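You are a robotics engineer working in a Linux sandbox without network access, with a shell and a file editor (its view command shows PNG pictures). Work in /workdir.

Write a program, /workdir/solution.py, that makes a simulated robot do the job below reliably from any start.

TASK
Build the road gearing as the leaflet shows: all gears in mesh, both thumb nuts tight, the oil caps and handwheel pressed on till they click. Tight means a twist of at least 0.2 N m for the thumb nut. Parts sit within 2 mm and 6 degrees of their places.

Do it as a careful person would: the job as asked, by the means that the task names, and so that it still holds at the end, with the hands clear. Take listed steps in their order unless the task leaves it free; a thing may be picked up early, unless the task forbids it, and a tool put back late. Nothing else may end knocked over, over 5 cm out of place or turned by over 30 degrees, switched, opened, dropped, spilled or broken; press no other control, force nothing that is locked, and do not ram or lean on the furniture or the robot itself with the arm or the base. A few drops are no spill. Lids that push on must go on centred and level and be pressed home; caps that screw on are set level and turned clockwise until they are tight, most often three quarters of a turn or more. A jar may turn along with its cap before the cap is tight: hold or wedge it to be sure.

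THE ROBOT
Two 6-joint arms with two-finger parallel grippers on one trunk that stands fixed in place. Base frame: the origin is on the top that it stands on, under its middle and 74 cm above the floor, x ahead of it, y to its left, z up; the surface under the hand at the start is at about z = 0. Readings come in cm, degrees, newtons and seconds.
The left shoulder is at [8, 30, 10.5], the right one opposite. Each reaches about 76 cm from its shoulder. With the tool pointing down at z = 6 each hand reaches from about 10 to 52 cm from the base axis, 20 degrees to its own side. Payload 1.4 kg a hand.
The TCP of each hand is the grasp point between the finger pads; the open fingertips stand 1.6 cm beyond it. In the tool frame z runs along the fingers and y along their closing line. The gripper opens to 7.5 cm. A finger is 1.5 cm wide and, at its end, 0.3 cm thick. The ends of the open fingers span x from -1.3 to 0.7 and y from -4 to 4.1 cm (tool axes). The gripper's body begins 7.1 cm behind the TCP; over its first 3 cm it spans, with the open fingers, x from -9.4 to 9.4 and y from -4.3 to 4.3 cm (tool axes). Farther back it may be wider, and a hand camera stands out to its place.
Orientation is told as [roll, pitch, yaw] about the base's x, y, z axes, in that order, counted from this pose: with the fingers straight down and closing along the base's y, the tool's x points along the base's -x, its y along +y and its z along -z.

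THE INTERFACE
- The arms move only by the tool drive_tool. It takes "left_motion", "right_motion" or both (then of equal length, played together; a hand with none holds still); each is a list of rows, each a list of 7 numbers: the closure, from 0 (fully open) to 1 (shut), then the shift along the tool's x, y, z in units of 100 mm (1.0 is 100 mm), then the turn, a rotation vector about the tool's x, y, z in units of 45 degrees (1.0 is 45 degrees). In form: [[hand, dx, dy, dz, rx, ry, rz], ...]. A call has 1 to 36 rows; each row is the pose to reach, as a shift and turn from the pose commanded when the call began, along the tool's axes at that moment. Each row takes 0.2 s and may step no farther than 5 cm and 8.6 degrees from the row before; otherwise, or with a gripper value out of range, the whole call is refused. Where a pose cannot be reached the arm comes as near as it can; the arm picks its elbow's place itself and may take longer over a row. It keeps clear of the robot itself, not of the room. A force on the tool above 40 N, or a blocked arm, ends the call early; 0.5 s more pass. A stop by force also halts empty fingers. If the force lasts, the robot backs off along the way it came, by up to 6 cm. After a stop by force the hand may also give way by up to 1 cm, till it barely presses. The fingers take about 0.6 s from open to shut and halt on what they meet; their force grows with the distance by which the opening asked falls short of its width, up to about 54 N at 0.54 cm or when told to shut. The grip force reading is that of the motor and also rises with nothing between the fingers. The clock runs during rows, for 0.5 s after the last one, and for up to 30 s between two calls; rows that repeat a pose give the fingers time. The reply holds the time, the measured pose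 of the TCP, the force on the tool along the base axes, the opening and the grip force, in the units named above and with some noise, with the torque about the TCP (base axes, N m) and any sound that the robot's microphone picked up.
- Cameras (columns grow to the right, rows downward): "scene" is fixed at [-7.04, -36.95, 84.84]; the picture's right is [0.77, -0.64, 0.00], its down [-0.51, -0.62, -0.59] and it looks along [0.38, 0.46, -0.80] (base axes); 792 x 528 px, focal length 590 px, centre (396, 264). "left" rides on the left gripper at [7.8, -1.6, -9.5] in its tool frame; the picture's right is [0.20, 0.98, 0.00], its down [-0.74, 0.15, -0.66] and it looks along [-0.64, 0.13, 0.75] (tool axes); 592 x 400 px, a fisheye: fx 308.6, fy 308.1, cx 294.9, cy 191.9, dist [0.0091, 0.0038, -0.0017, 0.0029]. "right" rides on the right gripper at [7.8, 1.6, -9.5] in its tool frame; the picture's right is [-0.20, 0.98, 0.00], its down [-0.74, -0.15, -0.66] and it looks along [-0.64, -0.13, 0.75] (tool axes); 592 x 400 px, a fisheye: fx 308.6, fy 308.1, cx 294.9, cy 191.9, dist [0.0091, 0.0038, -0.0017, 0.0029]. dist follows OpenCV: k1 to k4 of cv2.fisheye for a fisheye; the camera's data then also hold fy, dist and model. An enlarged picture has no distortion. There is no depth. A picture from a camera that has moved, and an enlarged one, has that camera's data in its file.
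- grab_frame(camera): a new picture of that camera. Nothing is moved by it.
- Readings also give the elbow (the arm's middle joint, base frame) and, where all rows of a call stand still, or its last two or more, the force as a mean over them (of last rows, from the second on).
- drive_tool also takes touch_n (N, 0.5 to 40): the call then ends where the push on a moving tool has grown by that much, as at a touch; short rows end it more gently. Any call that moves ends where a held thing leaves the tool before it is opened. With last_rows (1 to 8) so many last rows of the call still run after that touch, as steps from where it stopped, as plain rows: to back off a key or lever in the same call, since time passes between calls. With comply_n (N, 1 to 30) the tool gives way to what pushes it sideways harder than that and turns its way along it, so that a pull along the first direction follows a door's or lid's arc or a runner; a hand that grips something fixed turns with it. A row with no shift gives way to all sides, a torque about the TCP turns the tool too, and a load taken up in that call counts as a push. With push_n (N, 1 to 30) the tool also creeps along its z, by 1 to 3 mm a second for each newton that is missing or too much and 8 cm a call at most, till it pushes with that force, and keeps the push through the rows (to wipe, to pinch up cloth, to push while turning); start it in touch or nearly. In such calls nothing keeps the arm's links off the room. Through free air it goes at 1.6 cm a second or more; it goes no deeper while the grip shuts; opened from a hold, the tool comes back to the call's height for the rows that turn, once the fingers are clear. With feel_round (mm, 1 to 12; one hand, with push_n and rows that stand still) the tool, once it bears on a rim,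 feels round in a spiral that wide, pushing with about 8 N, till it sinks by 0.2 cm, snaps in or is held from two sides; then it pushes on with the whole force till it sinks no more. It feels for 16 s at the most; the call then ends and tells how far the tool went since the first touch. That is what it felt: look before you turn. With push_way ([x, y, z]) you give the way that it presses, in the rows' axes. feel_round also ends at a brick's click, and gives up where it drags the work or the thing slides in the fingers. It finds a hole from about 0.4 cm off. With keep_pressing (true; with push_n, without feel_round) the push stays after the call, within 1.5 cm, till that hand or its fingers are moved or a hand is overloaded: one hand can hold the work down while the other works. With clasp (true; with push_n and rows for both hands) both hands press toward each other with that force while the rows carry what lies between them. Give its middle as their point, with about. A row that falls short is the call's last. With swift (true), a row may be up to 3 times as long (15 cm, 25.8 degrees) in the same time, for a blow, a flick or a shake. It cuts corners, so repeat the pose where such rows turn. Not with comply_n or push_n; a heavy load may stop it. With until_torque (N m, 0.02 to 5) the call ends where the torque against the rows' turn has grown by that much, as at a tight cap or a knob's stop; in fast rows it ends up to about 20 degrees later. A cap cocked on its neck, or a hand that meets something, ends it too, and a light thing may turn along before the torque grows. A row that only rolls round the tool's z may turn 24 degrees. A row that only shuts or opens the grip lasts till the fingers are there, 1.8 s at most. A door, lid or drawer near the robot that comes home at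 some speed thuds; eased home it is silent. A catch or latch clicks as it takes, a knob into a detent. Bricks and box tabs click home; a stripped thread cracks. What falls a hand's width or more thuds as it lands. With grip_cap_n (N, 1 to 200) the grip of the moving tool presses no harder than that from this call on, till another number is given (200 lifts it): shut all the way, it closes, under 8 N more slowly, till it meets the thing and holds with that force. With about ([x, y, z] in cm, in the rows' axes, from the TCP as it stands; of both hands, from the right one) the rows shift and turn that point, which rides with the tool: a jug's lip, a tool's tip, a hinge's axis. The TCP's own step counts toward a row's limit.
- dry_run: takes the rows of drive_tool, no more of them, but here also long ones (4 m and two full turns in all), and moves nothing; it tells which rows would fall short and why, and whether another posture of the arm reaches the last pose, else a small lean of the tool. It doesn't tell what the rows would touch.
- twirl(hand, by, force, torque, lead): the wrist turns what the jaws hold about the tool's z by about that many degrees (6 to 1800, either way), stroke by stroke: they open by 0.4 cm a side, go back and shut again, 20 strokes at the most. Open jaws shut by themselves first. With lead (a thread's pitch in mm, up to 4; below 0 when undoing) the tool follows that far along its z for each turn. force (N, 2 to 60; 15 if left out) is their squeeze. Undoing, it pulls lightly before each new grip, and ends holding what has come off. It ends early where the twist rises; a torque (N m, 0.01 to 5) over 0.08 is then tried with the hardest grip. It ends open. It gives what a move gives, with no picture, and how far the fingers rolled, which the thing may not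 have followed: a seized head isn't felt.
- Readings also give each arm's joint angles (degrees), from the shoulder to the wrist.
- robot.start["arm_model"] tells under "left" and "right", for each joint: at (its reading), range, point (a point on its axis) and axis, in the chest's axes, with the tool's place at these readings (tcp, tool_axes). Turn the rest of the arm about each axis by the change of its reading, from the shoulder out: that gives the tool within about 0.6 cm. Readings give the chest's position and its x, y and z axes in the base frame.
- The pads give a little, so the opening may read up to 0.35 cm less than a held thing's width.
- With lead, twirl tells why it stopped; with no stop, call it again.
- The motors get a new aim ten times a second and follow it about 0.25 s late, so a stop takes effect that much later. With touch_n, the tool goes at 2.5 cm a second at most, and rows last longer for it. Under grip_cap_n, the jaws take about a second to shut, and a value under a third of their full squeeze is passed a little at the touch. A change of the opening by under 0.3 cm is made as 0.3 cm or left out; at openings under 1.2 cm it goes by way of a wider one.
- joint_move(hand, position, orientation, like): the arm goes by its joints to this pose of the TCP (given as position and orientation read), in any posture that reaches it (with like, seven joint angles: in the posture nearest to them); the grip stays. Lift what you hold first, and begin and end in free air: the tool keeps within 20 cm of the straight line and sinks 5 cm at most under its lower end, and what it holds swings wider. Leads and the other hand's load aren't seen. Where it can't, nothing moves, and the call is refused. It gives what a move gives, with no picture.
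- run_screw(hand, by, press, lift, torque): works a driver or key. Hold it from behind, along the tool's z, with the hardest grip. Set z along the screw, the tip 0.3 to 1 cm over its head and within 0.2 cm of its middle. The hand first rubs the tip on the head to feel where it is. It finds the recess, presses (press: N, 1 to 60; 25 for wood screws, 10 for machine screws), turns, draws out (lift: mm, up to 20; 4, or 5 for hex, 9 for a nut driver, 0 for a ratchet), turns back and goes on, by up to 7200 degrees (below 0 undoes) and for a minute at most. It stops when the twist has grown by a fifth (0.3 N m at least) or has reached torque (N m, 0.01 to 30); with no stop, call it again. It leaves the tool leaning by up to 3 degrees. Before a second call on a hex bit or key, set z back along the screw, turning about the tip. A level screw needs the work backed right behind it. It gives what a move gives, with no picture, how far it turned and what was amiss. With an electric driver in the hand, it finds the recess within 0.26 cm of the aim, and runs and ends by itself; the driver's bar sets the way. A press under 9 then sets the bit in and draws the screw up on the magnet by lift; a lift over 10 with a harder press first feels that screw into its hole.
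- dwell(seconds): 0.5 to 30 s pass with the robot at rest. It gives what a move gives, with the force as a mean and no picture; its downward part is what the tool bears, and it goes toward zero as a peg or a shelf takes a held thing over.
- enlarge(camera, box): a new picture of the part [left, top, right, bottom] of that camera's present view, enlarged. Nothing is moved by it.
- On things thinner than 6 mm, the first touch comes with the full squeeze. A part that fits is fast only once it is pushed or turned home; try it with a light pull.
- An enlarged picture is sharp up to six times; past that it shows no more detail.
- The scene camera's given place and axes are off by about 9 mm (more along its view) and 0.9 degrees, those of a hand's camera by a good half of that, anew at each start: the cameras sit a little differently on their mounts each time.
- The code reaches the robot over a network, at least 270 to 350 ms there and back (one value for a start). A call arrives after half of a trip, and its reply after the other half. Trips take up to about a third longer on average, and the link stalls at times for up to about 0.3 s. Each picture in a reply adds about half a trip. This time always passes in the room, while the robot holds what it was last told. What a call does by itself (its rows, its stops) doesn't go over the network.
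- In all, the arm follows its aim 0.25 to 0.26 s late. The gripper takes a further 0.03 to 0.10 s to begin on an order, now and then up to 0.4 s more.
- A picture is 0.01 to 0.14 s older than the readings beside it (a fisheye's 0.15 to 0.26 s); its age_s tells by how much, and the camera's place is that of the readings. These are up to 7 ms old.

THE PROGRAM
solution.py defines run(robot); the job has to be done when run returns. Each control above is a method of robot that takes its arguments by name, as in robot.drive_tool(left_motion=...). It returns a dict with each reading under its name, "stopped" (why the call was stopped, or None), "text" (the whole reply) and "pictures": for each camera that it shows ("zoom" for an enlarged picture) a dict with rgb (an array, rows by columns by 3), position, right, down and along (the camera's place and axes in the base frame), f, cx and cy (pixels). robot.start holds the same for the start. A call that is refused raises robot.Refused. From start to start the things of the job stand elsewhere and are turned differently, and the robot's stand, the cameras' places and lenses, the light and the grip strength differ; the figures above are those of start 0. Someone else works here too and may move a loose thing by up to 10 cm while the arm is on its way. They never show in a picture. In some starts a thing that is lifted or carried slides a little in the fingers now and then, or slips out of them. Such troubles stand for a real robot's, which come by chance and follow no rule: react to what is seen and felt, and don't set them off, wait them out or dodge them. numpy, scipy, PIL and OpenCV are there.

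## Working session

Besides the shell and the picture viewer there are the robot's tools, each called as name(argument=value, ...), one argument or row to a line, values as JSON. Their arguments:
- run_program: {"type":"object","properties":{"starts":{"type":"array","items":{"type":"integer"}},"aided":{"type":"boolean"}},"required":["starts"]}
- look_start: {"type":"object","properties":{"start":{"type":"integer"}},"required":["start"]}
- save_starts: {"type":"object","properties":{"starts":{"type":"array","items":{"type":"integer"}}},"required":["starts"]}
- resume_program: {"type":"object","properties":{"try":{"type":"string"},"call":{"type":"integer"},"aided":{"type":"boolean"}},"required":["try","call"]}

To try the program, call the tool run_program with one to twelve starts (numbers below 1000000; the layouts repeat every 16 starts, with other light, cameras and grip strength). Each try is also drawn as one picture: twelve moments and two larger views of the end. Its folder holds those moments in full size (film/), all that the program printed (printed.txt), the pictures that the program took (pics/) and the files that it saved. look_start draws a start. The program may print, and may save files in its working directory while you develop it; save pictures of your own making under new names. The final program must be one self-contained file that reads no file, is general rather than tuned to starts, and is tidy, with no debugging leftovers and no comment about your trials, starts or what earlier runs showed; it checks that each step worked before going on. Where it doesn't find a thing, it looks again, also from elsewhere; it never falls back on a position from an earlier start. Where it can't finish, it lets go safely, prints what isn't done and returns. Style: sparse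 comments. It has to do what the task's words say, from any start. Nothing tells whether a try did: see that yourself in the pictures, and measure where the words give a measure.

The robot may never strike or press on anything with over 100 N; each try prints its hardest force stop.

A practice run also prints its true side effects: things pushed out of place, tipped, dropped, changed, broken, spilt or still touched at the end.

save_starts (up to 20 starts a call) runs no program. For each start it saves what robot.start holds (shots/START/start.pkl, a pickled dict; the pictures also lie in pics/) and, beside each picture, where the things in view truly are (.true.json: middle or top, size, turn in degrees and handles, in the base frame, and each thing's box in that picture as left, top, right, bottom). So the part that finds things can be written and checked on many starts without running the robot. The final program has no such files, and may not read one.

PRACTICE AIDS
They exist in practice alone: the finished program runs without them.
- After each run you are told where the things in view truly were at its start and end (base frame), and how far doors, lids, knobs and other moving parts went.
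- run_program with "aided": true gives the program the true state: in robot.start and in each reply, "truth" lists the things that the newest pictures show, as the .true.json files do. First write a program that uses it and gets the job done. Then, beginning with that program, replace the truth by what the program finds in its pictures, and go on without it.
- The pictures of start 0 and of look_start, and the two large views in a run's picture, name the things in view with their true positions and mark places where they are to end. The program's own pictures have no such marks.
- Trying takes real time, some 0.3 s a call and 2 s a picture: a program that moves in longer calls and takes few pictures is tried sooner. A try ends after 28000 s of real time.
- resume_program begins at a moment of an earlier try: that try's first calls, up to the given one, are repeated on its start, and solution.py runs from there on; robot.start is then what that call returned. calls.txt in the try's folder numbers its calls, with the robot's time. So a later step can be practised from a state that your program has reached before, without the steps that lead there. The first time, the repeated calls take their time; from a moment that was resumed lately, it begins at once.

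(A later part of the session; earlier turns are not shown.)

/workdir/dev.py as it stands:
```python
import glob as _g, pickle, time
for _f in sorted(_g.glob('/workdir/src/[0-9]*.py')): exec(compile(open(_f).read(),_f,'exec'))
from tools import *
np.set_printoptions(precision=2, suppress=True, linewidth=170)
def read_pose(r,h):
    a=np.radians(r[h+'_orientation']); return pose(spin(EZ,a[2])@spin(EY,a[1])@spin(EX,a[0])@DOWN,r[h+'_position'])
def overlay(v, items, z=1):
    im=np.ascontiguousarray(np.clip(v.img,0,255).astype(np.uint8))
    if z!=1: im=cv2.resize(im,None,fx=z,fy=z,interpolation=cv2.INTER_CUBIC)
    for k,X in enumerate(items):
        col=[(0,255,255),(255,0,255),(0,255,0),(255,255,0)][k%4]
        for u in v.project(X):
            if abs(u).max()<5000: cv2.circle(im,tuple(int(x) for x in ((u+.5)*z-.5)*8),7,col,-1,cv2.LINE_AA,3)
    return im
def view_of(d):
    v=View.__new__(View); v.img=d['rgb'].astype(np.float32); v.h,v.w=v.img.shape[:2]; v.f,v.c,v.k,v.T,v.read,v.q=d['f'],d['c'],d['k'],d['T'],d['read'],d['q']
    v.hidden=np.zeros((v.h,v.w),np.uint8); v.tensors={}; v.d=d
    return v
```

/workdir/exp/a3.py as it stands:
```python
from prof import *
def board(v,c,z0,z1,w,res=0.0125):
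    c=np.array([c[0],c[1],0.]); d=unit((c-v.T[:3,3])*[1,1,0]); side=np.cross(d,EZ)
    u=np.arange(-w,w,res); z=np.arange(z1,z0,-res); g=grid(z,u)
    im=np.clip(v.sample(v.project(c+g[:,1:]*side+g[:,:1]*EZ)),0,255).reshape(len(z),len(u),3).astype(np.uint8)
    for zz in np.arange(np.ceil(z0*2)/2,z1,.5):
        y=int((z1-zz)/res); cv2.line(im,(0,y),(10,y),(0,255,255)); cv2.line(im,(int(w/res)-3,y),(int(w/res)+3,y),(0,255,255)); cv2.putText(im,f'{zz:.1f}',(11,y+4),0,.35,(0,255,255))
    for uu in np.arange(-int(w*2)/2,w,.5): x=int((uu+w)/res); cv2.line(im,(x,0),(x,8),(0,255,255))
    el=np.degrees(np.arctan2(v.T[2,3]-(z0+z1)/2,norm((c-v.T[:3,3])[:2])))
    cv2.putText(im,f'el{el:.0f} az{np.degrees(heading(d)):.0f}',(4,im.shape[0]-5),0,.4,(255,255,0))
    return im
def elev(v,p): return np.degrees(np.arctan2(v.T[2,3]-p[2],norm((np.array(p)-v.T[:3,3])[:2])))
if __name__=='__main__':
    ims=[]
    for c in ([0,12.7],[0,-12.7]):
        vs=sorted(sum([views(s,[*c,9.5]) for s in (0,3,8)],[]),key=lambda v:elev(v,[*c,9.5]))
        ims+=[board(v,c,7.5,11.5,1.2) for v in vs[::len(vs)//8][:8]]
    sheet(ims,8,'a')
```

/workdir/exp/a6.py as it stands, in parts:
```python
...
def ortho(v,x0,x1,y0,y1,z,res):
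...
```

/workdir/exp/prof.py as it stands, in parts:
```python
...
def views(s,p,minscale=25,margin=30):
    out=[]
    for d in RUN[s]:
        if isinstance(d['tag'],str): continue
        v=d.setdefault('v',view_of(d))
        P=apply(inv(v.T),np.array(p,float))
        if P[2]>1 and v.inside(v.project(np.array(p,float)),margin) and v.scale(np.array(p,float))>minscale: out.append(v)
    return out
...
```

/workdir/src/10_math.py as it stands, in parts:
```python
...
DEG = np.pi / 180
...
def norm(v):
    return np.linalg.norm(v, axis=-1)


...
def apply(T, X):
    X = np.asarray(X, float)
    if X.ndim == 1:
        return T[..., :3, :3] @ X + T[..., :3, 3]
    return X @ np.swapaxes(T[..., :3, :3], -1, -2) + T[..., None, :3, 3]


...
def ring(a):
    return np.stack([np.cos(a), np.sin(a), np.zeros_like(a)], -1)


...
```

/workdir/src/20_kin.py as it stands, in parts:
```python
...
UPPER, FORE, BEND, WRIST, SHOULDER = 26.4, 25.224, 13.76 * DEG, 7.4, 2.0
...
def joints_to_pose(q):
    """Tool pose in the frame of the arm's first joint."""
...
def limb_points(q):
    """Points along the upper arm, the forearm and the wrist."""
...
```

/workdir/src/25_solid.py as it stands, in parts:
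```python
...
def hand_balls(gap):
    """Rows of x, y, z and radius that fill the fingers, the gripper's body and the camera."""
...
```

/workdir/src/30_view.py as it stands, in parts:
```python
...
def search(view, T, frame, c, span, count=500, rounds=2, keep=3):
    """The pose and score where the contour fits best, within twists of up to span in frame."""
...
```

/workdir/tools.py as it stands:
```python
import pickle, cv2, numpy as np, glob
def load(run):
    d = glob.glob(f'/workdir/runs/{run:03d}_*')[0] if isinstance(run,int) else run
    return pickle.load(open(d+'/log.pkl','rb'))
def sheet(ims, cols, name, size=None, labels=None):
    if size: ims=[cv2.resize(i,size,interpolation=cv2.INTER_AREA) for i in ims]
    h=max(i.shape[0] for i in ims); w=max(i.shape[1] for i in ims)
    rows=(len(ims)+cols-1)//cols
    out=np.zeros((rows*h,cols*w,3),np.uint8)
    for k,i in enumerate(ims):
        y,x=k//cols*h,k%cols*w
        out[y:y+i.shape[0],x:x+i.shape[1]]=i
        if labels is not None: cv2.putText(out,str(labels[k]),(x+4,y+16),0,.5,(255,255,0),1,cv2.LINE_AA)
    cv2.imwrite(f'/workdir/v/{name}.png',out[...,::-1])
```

```bash
cd /workdir && cat > exp/a13.py <<'E'
from dev import *
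import re
L=[d for s in (0,5) for d in load(f'/workdir/runs/010_start{s}') if 'path' in d]
B=hand_balls(5)
Q=[];Y=[];ROOT=[];why=set()
for d in L:
    m=re.search(r'\(row (\d+): ([^;]*)',d['text']); k=int(m[1])-1 if m else 30
    if m: why.add(m[2])
    for j in range(max(0,k-6),min(k+1,30)): Q.append(d['path'][j]); Y.append(j==k); ROOT.append(d['root'])
Q=np.array(Q);Y=np.array(Y);ROOT=np.array(ROOT); print(why,Y.sum(),len(Y))
T=joints_to_pose(Q); P=apply(T,B[:,:3]); limb=limb_points(Q)
W=apply(ROOT,np.concatenate([P,limb],1)); rad=np.r_[B[:,3],[3.5]*10]
# features
base=(norm(P[...,:2])-B[:,3]); fb=base.min(1); kb=base.argmin(1)
mast=norm(W[...,:2])-rad; fm=mast.min(1); km=mast.argmin(1)
el=limb[:,2]; sh=SHOULDER*ring(Q[:,0]); ua=sh[:,None]+np.linspace(0,1,12)[None,:,None]*(el-sh)[:,None]
fu=(norm(P[:,:,None]-ua[:,None]).min(2)-B[:,3]).min(1)
ff=(norm(P[:,-2:,None]-limb[:,None,3:8]).min(2)-2).min(1)
other=norm((W-ROOT[:,None,:3,3]*[1,-1,1])[...,:2]).min(1)
for n,f in (('base',fb),('mast',fm),('upper',fu),('fore',ff),('other',other),('q2',-Q[:,2]/DEG)):
    print(n,'free min',np.percentile(f[~Y],[0,.5,2]),'hit',np.percentile(f[Y],[0,10,30,50,70,90]))
rest=Y&(fb>8)
print((Y&(fb<=8)).sum(),rest.sum())
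for i in np.flatnonzero(Y)[::5]: print(Q[i]/DEG,'base',round(fb[i],1),B[kb[i],:3],round(P[i,kb[i],2],1),'mast',round(fm[i],1),W[i,km[i]],'up',round(fu[i],1),'fore',round(ff[i],1))
E
./py exp/a13.py | sed 's/  */ /g'
```

```text
{"the arm would meet the robot's body"} 195 5475
base free min [-1.75 -0.46 0.81] hit [-1.82 0.66 3.62 6.23 9.77 24.3 ]
mast free min [-1.39 0.87 3.66] hit [-2.27 1.02 7.89 16.05 20.32 25.47]
upper free min [0.83 2.22 3.21] hit [ 0.43 2.48 3.58 5.39 8.33 21.12]
fore free min [ 9.47 10.2 10.83] hit [ 9.8 11.63 13.08 15.13 16.58 17.87]
other free min [ 8.95 13.2 16.63] hit [ 8.84 20.74 37.77 46.28 51.2 55.02]
q2 free min [-168.45 -153.31 -146.74] hit [-158.5 -144.84 -138.36 -134.71 -131.36 -106.63]
123 72
[ 56.49 1.16 127.11 79.74 -3.3 1.96] base 5.7 [ 8.3 1.3 -10.2] 9.7 mast 29.3 [ 7.28 31.93 26.32] up 3.6 fore 11.2
[-40.17 -18.98 148.42 58.25 10.2 -47.06] base 7.6 [-0.49 -3.62 -5. ] -3.9 mast 21.9 [14.65 18.14 7.72] up 6.1 fore 15.4
[-82.19 2.56 130.26 18.33 -18.62 -29.27] base 20.4 [ 8.3 -1.3 -10.2] -4.8 mast 3.4 [ 4.25 -1.59 7.67] up 19.0 fore 17.3
[-17.89 -31.22 143.26 72.11 -1.16 15.57] base 0.3 [ 8.3 1.3 -10.2] 6.1 mast 23.8 [ 4.94 25.31 16.59] up 0.7 fore 12.9
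[-87.44 0.55 118.84 61.04 -0.79 32.78] base 14.2 [ 8.3 1.3 -10.2] 5.9 mast 3.1 [ 3.51 2.31 12.09] up 12.3 fore 15.4
[-46.86 -49.36 131.31 74.23 -3.82 -7.46] base -1.3 [ 8.3 -1.3 -10.2] 8.8 mast 19.2 [12.95 15.66 22. ] up 2.9 fore 12.4
[ 7.55 -35.66 139.54 74.14 2.9 75.48] base 7.2 [-0.49 3.62 -6. ] 3.1 mast 22.8 [15.35 19.51 17.31] up 5.6 fore 16.7
[-48.14 -23.85 137.7 72.2 -5.7 32.19] base 5.1 [ 8.3 1.3 -10.2] 7.8 mast 17.9 [ 9.9 16.24 11.99] up 5.7 fore 13.4
[-84.5 9.07 118.95 44.97 5.6 38.42] base 19.2 [ 8.3 1.3 -10.2] 0.0 mast 3.5 [ 4.92 -0.44 9.63] up 17.1 fore 17.1
[ 24.63 -34. 148.48 61.83 7.64 -98.69] base 8.1 [-7.82 -3.62 -6. ] -1.3 mast 21.8 [-5.6 24.68 32.37] up 6.2 fore 16.1
[-97.44 7.86 111.5 15.53 42.46 30.78] base 30.9 [ 8.3 1.3 -10.2] 0.0 mast -1.3 [ 2.13 0.35 29.85] up 27.1 fore 17.6
[ 82.55 5.05 109.57 63.05 -29.76 -71.22] base 23.5 [ 8.3 -1.3 -10.2] 2.6 mast 1.0 [ 1.96 -2.22 12.77] up 21.3 fore 18.7
[ 97.34 -7.83 135.86 62.23 3.42 -15.89] base 5.1 [ 8.3 -1.3 -10.2] 4.6 mast 5.9 [ 3.27 -8.78 26.26] up 3.9 fore 14.6
[92.71 17.84 90.76 73.13 -0.99 21.2 ] base 20.8 [ 8.3 1.3 -10.2] 9.6 mast 1.1 [ 4.57 0.16 33.9 ] up 15.0 fore 12.9
[ -9.73 -49.67 128.92 83.88 1.52 4.87] base -0.8 [ 5. 0. -11.5] 12.8 mast 25.1 [ -3.93 -28.3 20.73] up 2.7 fore 10.0
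[ 63.87 7.58 132.4 67.42 -1.43 1.65] base 6.2 [ 8.3 1.3 -10.2] 4.8 mast 14.3 [12.84 -9.03 5.56] up 3.6 fore 13.7
[-72.26 -22.15 132.37 84.83 0.94 -3.24] base -0.7 [ 8.3 -1.3 -10.2] 11.6 mast 19.2 [ 3.58 -22.43 34.93] up 1.8 fore 9.8
[106.19 -38. 141.73 65.17 -18.13 -53.95] base 7.1 [ 8.3 -1.3 -10.2] 3.0 mast 10.3 [ 4.41 -10.52 15.27] up 6.5 fore 17.1
[ 80.21 -39.41 134.71 74.93 3.83 20.8 ] base 0.9 [ 8.3 1.3 -10.2] 8.2 mast 13.0 [ 3.71 -13.94 19.44] up 2.9 fore 12.7
[-114.77 -32.58 131.29 81.57 2.49 -32.98] base 4.3 [ 8.3 -1.3 -10.2] 10.9 mast 18.4 [ 11.12 -18.91 32.73] up 5.1 fore 12.1
[-90.27 -23.38 129.99 80.31 -0.12 0.95] base 0.7 [ 8.3 1.3 -10.2] 10.8 mast 18.9 [ 6.04 -21.52 34.71] up 2.8 fore 11.0
[-49.57 -30.91 149.72 62.47 -0.83 26.05] base 2.5 [ 8.3 1.3 -10.2] 2.6 mast 19.6 [ 8.87 18.71 7.68] up 2.5 fore 14.9
[ 50.05 -20.62 144.14 60.08 10.31 -70.61] base 10.4 [-1.71 -3.62 -5. ] -2.1 mast 20.9 [ 1.31 24.41 35.2 ] up 8.5 fore 15.9
[-59.2 -21.71 152.33 44.61 -13.57 109.56] base 10.4 [-8.4 3.2 -7.9] -3.7 mast 6.0 [ 5.89 5.36 13.17] up 9.1 fore 15.6
[-30.67 -48.13 132.73 77.16 -10.43 -20.83] base 0.3 [ 8.3 -1.3 -10.2] 8.4 mast 21.5 [14.15 17.66 20.82] up 2.8 fore 12.5
[-16.18 -37. 139.18 74.22 -3.7 62.72] base 6.7 [-0.49 3.62 -6. ] 3.6 mast 16.9 [ 9.77 16.13 18.95] up 5.5 fore 15.4
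[-84.53 -7.67 133.79 62.81 28.21 108.39] base 15.1 [-4.89 3.62 -6. ] 0.2 mast 3.4 [1.11 5.32 7.9 ] up 13.2 fore 18.6
[-80.02 1.21 121.16 61.45 27.75 84.67] base 20.2 [-0.49 3.62 -5. ] -0.7 mast 2.3 [2.21 3.63 9.84] up 18.2 fore 18.7
[ 84.39 -29.88 136.14 75.03 -5.95 31.12] base 4.5 [ 8.3 1.3 -10.2] 8.8 mast 16.0 [ 4.91 18.9 33.38] up 5.6 fore 12.8
[ 44.18 -16.49 131.92 75.09 -1.27 2.96] base 2.2 [ 8.3 1.3 -10.2] 8.9 mast 21.1 [ 16.22 -15.21 12.57] up 2.7 fore 12.3
[ 86.27 12.03 111.76 35.94 -14.61 -32.71] base 24.0 [ 8.3 -1.3 -10.2] -0.9 mast 1.0 [ 1.71 -2.41 9.55] up 21.8 fore 17.3
[ 84.54 11.36 115.93 59.14 -1.79 14.31] base 14.4 [ 8.3 1.3 -10.2] 3.5 mast 3.9 [4.92 0.94 7.99] up 11.5 fore 15.1
[ 85.55 -35.14 134.93 66.53 5.07 18.41] base 1.9 [ 8.3 1.3 -10.2] 6.7 mast 10.1 [ 2.39 -11.27 19.21] up 3.3 fore 14.1
[ 30.7 -33.21 131.65 82.36 -2.54 49.53] base 6.1 [-0.49 3.62 -5. ] 5.5 mast 22.9 [ 14.41 -19.51 18.57] up 5.5 fore 13.4
[-32.51 -21.28 131.77 79.37 0.03 -0. ] base 0.9 [ 8.3 -1.3 -10.2] 10.2 mast 22.4 [ -0.39 -25.93 35.09] up 2.5 fore 11.3
[ 57.92 -40.81 136.73 72.04 -1.74 -7.22] base -1.8 [ 8.3 -1.3 -10.2] 7.2 mast 17.7 [ 12.77 -13.85 16.99] up 1.4 fore 12.8
[110.3 -36.66 143.93 63.96 -26.71 -67.42] base 8.3 [-0.6 -3.2 -7.9] 2.9 mast 10.7 [ 5.55 -10.47 14.92] up 6.8 fore 18.5
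[ 92.73 -10.88 132.16 44.66 -16.95 -47.18] base 14.8 [ 8.3 -1.3 -10.2] 0.5 mast 4.0 [ 3.76 -3.46 10.82] up 13.0 fore 17.7
[-19.58 -36.2 141.71 74.06 6.08 -70.65] base 6.7 [-1.96 -3.62 -6. ] 2.7 mast 22.8 [ -6.81 -25.45 31.79] up 5.1 fore 15.6
```

```bash
cd /workdir && cat > exp/a14.py <<'E'
from dev import *
import re
from scipy.optimize import minimize
L=[d for s in (0,5) for d in load(f'/workdir/runs/010_start{s}') if 'path' in d]
Q=[];Y=[];ROOT=[];G=[]
for d in L:
    m=re.search(r'\(row (\d+): ([^;]*)',d['text']); k=int(m[1])-1 if m else 30
    for j in (range(max(0,k-3),min(k+1,30)) if m else [29,26]): Q.append(d['path'][j]); Y.append(j==k); ROOT.append(d['root']); G.append(d['g'])
Q=np.array(Q);Y=np.array(Y);ROOT=np.array(ROOT);G=np.array(G)
T=joints_to_pose(Q); B=np.where(G[:,None,None]==0,hand_balls(7.5),hand_balls(3.0)); B=B[:,::2]
B=np.concatenate([B[:,:-3]],1)
P=apply(T,B[...,:3]); limb=limb_points(Q); side=np.sign(ROOT[:,1,3])
cam=apply(T,np.stack([7.8+0*side,-1.6*side,-9.5+0*side],1)[:,None])
el=limb[:,2]; sh=SHOULDER*ring(Q[:,0])
def seg(P,a,b):
    a=np.broadcast_to(a,(len(P),3))[:,None]; b=np.broadcast_to(b,(len(P),3))[:,None]
    t=np.clip(((P-a)*(b-a)).sum(-1)/((b-a)**2).sum(-1),0,1); return norm(P-a-t[...,None]*(b-a))
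hand=np.concatenate([P,limb[:,-2:]],1); hr=np.concatenate([B[...,3],np.full((len(P),2),3.)],1)
def feats(x):
    f=[]
    for X,r in ((hand,hr),(cam,0)):
        f.append((seg(X,[0,0,-10],[0,0,x[8]])-r).min(1))
        f.append((seg(X,sh,el)-r).min(1))
        f.append((norm(apply(ROOT,X)[...,:2]-[x[9],0])-r).min(1))
    W=apply(ROOT,limb[:,:8]); f.append(norm(W[...,:2]-[x[9],0]).min(1))
    f.append((seg(hand,sh*[1,1,0]-[0,0,10]*0+0,sh)).min(1) if 0 else (norm(hand-sh[:,None])-hr).min(1))
    return np.array(f).T
def marg(x): return (feats(x)-x[:8]).min(1)
def loss(x): return np.logaddexp(0,np.where(Y,1,-1)*marg(x)/.4).sum()
x=np.array([5,4,4,3,4,4,5,6,0,0.])
r=minimize(loss,x,method='Powell',options=dict(maxiter=6)); x=r.x; m=marg(x); print(x,r.fun)
print('hits margin',np.percentile(m[Y],[50,75,90,95,100]),'free',np.percentile(m[~Y],[0,1,5,10]))
print(np.bincount((feats(x)-x[:8]).argmin(1)[Y],minlength=8))
for i in np.flatnonzero(Y&(m>1.2)): print(Q[i]/DEG,feats(x)[i])
E
./py exp/a14.py | sed 's/  */ /g'
```

```text
[ 7.05 6.04 2.49 7.64 4.9 2.89 2.49 5.63 -0.59 0.92] 689.0099753346539
hits margin [0.17 1.51 2.72 3.33 7.98] free [-3.3 -1. 0.09 0.67]
[ 2 71 37 32 35 16 2 0]
[ 56.49 1.16 127.11 79.74 -3.3 1.96] [ 9.6 8.76 38.18 12.66 6.31 37.17 32.56 8.76]
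[-86.1 15.34 110.84 30.56 43.88 48.62] [33.19 24.34 5.24 33.83 32. 6.26 7.36 31.11]
[-24.88 -37.41 135.56 81.47 5.05 84.64] [11.25 9.31 25.11 18.48 17.01 18.09 29.42 9.35]
[ 86.34 -18.17 138.38 70.78 -15.24 33.78] [11.11 9.12 40.71 14.4 11.83 39. 24.24 9.13]
[ 6.95 -32.11 147.29 64.31 -2.6 80.71] [10.31 8.24 30.67 18.15 16.71 26.82 29.17 8.24]
[ 82.31 -30.59 139.85 63.43 4.16 30.39] [11.32 9.25 40.98 10.34 8.92 37.24 19. 9.25]
[ 28.21 -46.12 133.1 81.62 9.3 38.17] [ 9.37 7.35 32.78 11.82 9.56 26.3 24.09 7.35]
[-79.18 -34.35 146.37 59.11 11.75 50.08] [10.17 8.1 12.7 11.98 10.66 20.52 19.58 8.1 ]
[ 7.55 -35.66 139.54 74.14 2.9 75.48] [10.81 8.85 31.12 17.44 16.03 26.27 29.08 8.85]
[-48.14 -23.85 137.7 72.2 -5.7 32.19] [10.52 8.48 16.22 12.63 10.35 20.5 23.96 8.49]
[-52.64 -33.43 145.67 63.43 -8. 85.02] [11.24 9.19 15.53 20.13 18.62 11.38 23.76 9.19]
[-22.28 -10.3 132.22 82.43 -14.9 25.09] [11.22 9.06 21.48 15.62 10.48 21.45 29.69 9.7 ]
[-88.23 40.33 67.2 64.89 6.86 41.74] [41.56 23.2 12.7 39.34 27.74 8.85 6.04 39.54]
[ 39.2 -35.77 137.2 80.26 21.67 65.87] [ 9.5 7.54 36.28 12.3 10.92 32.77 22.16 7.58]
[-63.03 -29.71 136.52 77.66 -2.72 21.36] [ 9.64 7.56 14.73 11.05 7.6 25.16 20.87 7.7 ]
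[ -1.42 -30.24 143.87 65.17 0.94 45.97] [ 9.62 7.57 29.59 12.49 11.33 23.07 30.16 7.57]
[ 97.34 -7.83 135.86 62.23 3.42 -15.89] [11.68 10.7 6.44 10.36 8.16 23.02 9.08 10.7 ]
[ 45.74 -21.72 142.94 77.88 -30.78 55.92] [10.32 8.36 21.74 17.53 13.84 38.15 24.63 8.36]
[ 91.47 18.58 100.5 45.77 5.41 19.22] [33.83 24.24 4.05 27.07 23.42 6.89 4.31 31.8 ]
[ 83.34 2.37 129.61 74.5 3.33 -4.04] [ 9.33 9.3 7.16 11.45 6.49 21.84 9.37 9.3 ]
[ 83.98 23.13 102.04 54.13 3.56 -92.66] [31.39 23.71 3.86 40.24 35.07 9.89 8.4 29.41]
[ 83.54 9.29 113.3 27.89 -20.15 -28.41] [32.37 24.19 5.85 29.95 27.84 4.12 8.47 30.35]
[ 8.3 -29.77 148.1 62.84 4.58 104.51] [10.26 8.18 27.2 18.64 17.09 44.68 30.43 8.18]
[-40.96 -33.19 138.44 74.32 10.53 70.67] [10.64 8.62 37.14 13.23 11.91 42.21 22.26 8.62]
[ 70.82 -35.36 130.35 81.83 1.75 32.45] [10.28 8.42 14.63 11.86 7.27 32.05 20.98 8.42]
[84.28 19.91 98.49 72.8 1.73 -8.08] [25.33 22.13 4.82 22.44 15.97 9.53 8.12 23.95]
[ 79.59 50.9 56.06 78.09 7.88 -57.17] [38.76 22.38 12.35 43.13 26.24 12.79 10.47 36.88]
[-74.01 -34.44 147.85 58.95 11.19 53.81] [ 9.76 7.71 13.55 12.41 11.14 19.57 20.32 7.71]
[ 50.05 -20.62 144.14 60.08 10.31 -70.61] [10.6 8.69 40.34 16.43 15.08 45.56 24.41 8.69]
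[-10.53 -17.6 158.28 47.36 -34.74 69.73] [ 9.29 7.46 19.88 18.09 16.8 19.34 30.46 7.46]
[-59.2 -21.71 152.33 44.61 -13.57 109.56] [12.27 10.24 11.85 24.72 22.97 7.63 21.45 10.24]
[ 33.08 -6.8 140.36 62.98 20.53 -40.82] [ 8.89 7.29 38.29 13.08 10.78 42.06 29.67 7.29]
[-16.18 -37. 139.18 74.22 -3.7 62.72] [10.63 8.75 25.15 16.7 15.31 18.77 30.31 8.75]
[ 81.51 -30.25 141.39 60.99 13.54 56.33] [12.05 9.97 41.65 14.23 12.7 42.19 19.13 9.97]
[ 81.25 -25.27 140.27 62.41 -10.1 -73.89] [11.09 9.02 41.12 15.27 13.75 42.76 21.16 9.02]
[-84.53 -7.67 133.79 62.81 28.21 108.39] [17.21 14.99 8.36 25. 23.26 5.43 10.95 15.14]
[-64.38 -28.52 144.19 69.52 21.39 98.61] [10.76 8.7 17.77 17.91 16.18 12.86 20.6 8.7 ]
[-61.3 2.48 151.88 9.48 -44.63 108.4 ] [17.56 15.02 6.32 29.02 26.74 6.22 19.44 15.49]
[-35.48 -33.79 135.24 84.37 15.2 100.06] [11.13 9.13 24.4 18.25 16.51 17.96 27.39 9.19]
[ 84.39 -29.88 136.14 75.03 -5.95 31.12] [10.59 8.57 39.04 12.9 10.29 36.04 19.32 8.64]
[-85.14 -31.32 137.8 70.56 7.13 64.34] [11.64 9.6 40.65 13.38 11.98 38.5 18.77 9.6 ]
[-68.87 -36.85 140.55 74.89 -5.22 98.38] [10.42 8.4 38.42 19.45 18.03 45.84 17.1 8.4 ]
[ 67.92 21.83 108.33 73.1 22.84 -38.01] [20.23 17.71 8.29 25.94 19.55 6.25 15.99 18.62]
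[ 16.64 -32.42 150.47 67.47 48.75 89.11] [ 9.09 7.25 20.6 8.87 8.55 33.2 30.22 7.25]
[ 84.54 11.36 115.93 59.14 -1.79 14.31] [23.21 20.71 4.48 16.99 13.83 16.01 7.96 21.2 ]
[ 84.1 7.87 117.17 48.45 1.96 16.66] [25.65 22.46 4.45 18.86 16.48 14.48 8.14 23.63]
[ -7.84 -37.19 138.95 72.59 6.94 49.69] [ 9.94 7.96 32.09 10.3 8.75 38.57 29.03 7.96]
[ 89.85 -8.4 133.07 39.63 -12.33 -37.23] [19.81 17.9 4.36 18.99 17.16 12.44 9.75 17.9 ]
[ 30.7 -33.21 131.65 82.36 -2.54 49.53] [11.64 9.52 23.85 14.31 10.93 37.72 28.44 9.92]
[ 92.9 -15.14 141.55 23.52 -26.83 -37.94] [20.66 17.89 4.67 20.31 18.78 10.49 12.35 18.68]
[-27.45 -9.52 145.18 60.4 -27.21 38.18] [11.32 9.53 39.65 12.09 10.01 41.03 29.06 9.53]
[ 58.15 26.34 123.95 41.76 53.29 -75.1 ] [24.57 21.59 3.75 32.2 26.07 9.53 20.19 23.43]
[ 92.73 -10.88 132.16 44.66 -16.95 -47.18] [18.47 16.5 4.41 19.82 17.98 12.49 9.83 16.5 ]
[83.86 36.44 88.57 75.21 0.15 -0.4 ] [27.69 22.56 6.26 25. 16.78 7.98 8.54 27.6 ]
[-107.68 -32.77 138.54 71.08 8.83 69.85] [11.4 9.37 39.02 13.77 12.42 35.41 20.3 9.37]
[ -1.81 -33.24 134.72 78.07 -3.5 38.53] [10.74 8.71 31.95 11.86 8.49 37.53 29.83 8.89]
[ 89.5 -4.7 126.22 54.88 -1.6 -23.97] [18.97 16.9 4.03 16.07 13.99 15.67 8.1 16.92]
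[-43.27 -33.21 140.39 74.48 32.2 88.15] [10.59 8.53 35.73 12.12 10.44 42.44 21.83 8.53]
```

```bash
cd /workdir
grep -ho '{"name": "handwheel"[^}]*}' shots/*/pics/*.true.json | cut -c1-140 | sort | uniq | head -5
cat > exp/a15.py <<'E'
from a6 import *
ims=[]
for s,c in ((0,[17.25,-25.55]),(8,[17.25,-25.55])):
    vs=views(s,[*c,3.2],15,60); vs.sort(key=lambda v:elev(v,[*c,3]))
    ims+=[board(v,c,1,6,2.8,.0135) for v in (vs[0],vs[-1])]
vs=views(0,[-8.8,-20.15,.85],15); 
for v in (vs[0],views(8,[7.9,-18.15,.85],15)[1]):
    c=[-8.8,-20.15] if v is vs[0] else [7.9,-18.15]
    ims.append(ortho(v,c[0]-2,c[0]+2,c[1]-2,c[1]+2,.85,.011))
ims.append(ortho(view_of(RUN[3][33]),-10,-5.5,9.3,13.8,.9,.012)); ims.append(ortho(view_of(RUN[0][27]),6,10.5,19.5,24,2.0,.012))
sheet(ims,4,'a')
E
./py exp/a15.py
```

```text
{"name": "handwheel", "centre": [40.1, -18.2, 2.9], "size": [4.8, 4.8, 1.8], "yaw": -105.0, "tilt": 0, "foot_top_z": [2.0, 3.8], "box": [416
{"name": "handwheel", "centre": [40.1, -18.2, 2.9], "size": [4.8, 4.8, 1.8], "yaw": -105.0, "tilt": 0, "foot_top_z": [2.0, 3.8], "box": [584
{"name": "handwheel", "centre": [40.1, -18.2, 2.9], "size": [4.8, 4.8, 1.8], "yaw": -105.0, "tilt": 0, "foot_top_z": [2.0, 3.8]}Traceback (most recent call last):
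  File "/workdir/exp/a15.py", line 5, in <module>
    ims+=[board(v,c,1,6,2.8,.0135) for v in (vs[0],vs[-1])]
                                             ~~^^^
IndexError: list index out of range
```

View /workdir/v/a.png

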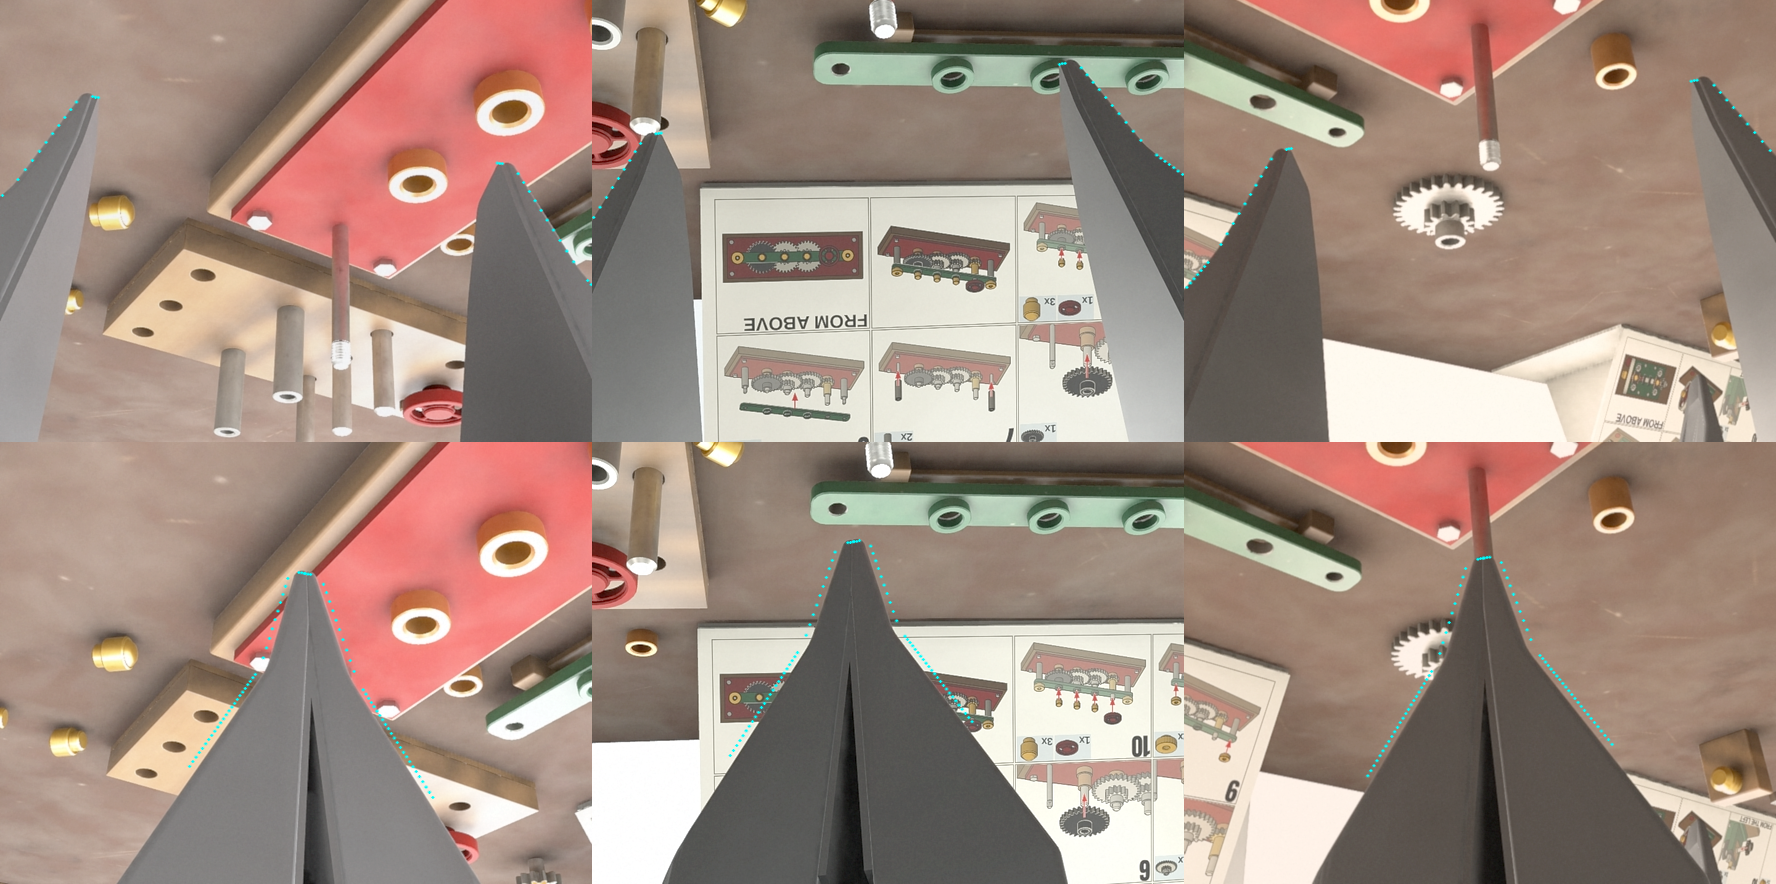

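```bash
cd /workdir && cat > exp/a15.py <<'E'
from a6 import *
ims=[]
for s,c in ((0,[17.25,-25.55]),(8,[17.25,-25.55])):
    vs=views(s,[*c,3.2],15,20); vs.sort(key=lambda v:elev(v,[*c,3]))
    ims+=[board(v,c,1,6,2.8,.0135) for v in (vs[:1]+vs[-1:])]
vs=views(0,[-8.8,-20.15,.85],15); 
for v in (vs[0],views(8,[7.9,-18.15,.85],15)[1]):
    c=[-8.8,-20.15] if v is vs[0] else [7.9,-18.15]
    ims.append(ortho(v,c[0]-2,c[0]+2,c[1]-2,c[1]+2,.85,.011))
ims.append(ortho(view_of(RUN[3][33]),-10,-5.5,9.3,13.8,.9,.012)); ims.append(ortho(view_of(RUN[0][27]),6,10.5,19.5,24,2.0,.012))
sheet(ims,4,'a')
E
./py exp/a15.py
```

```text
(no output)
```

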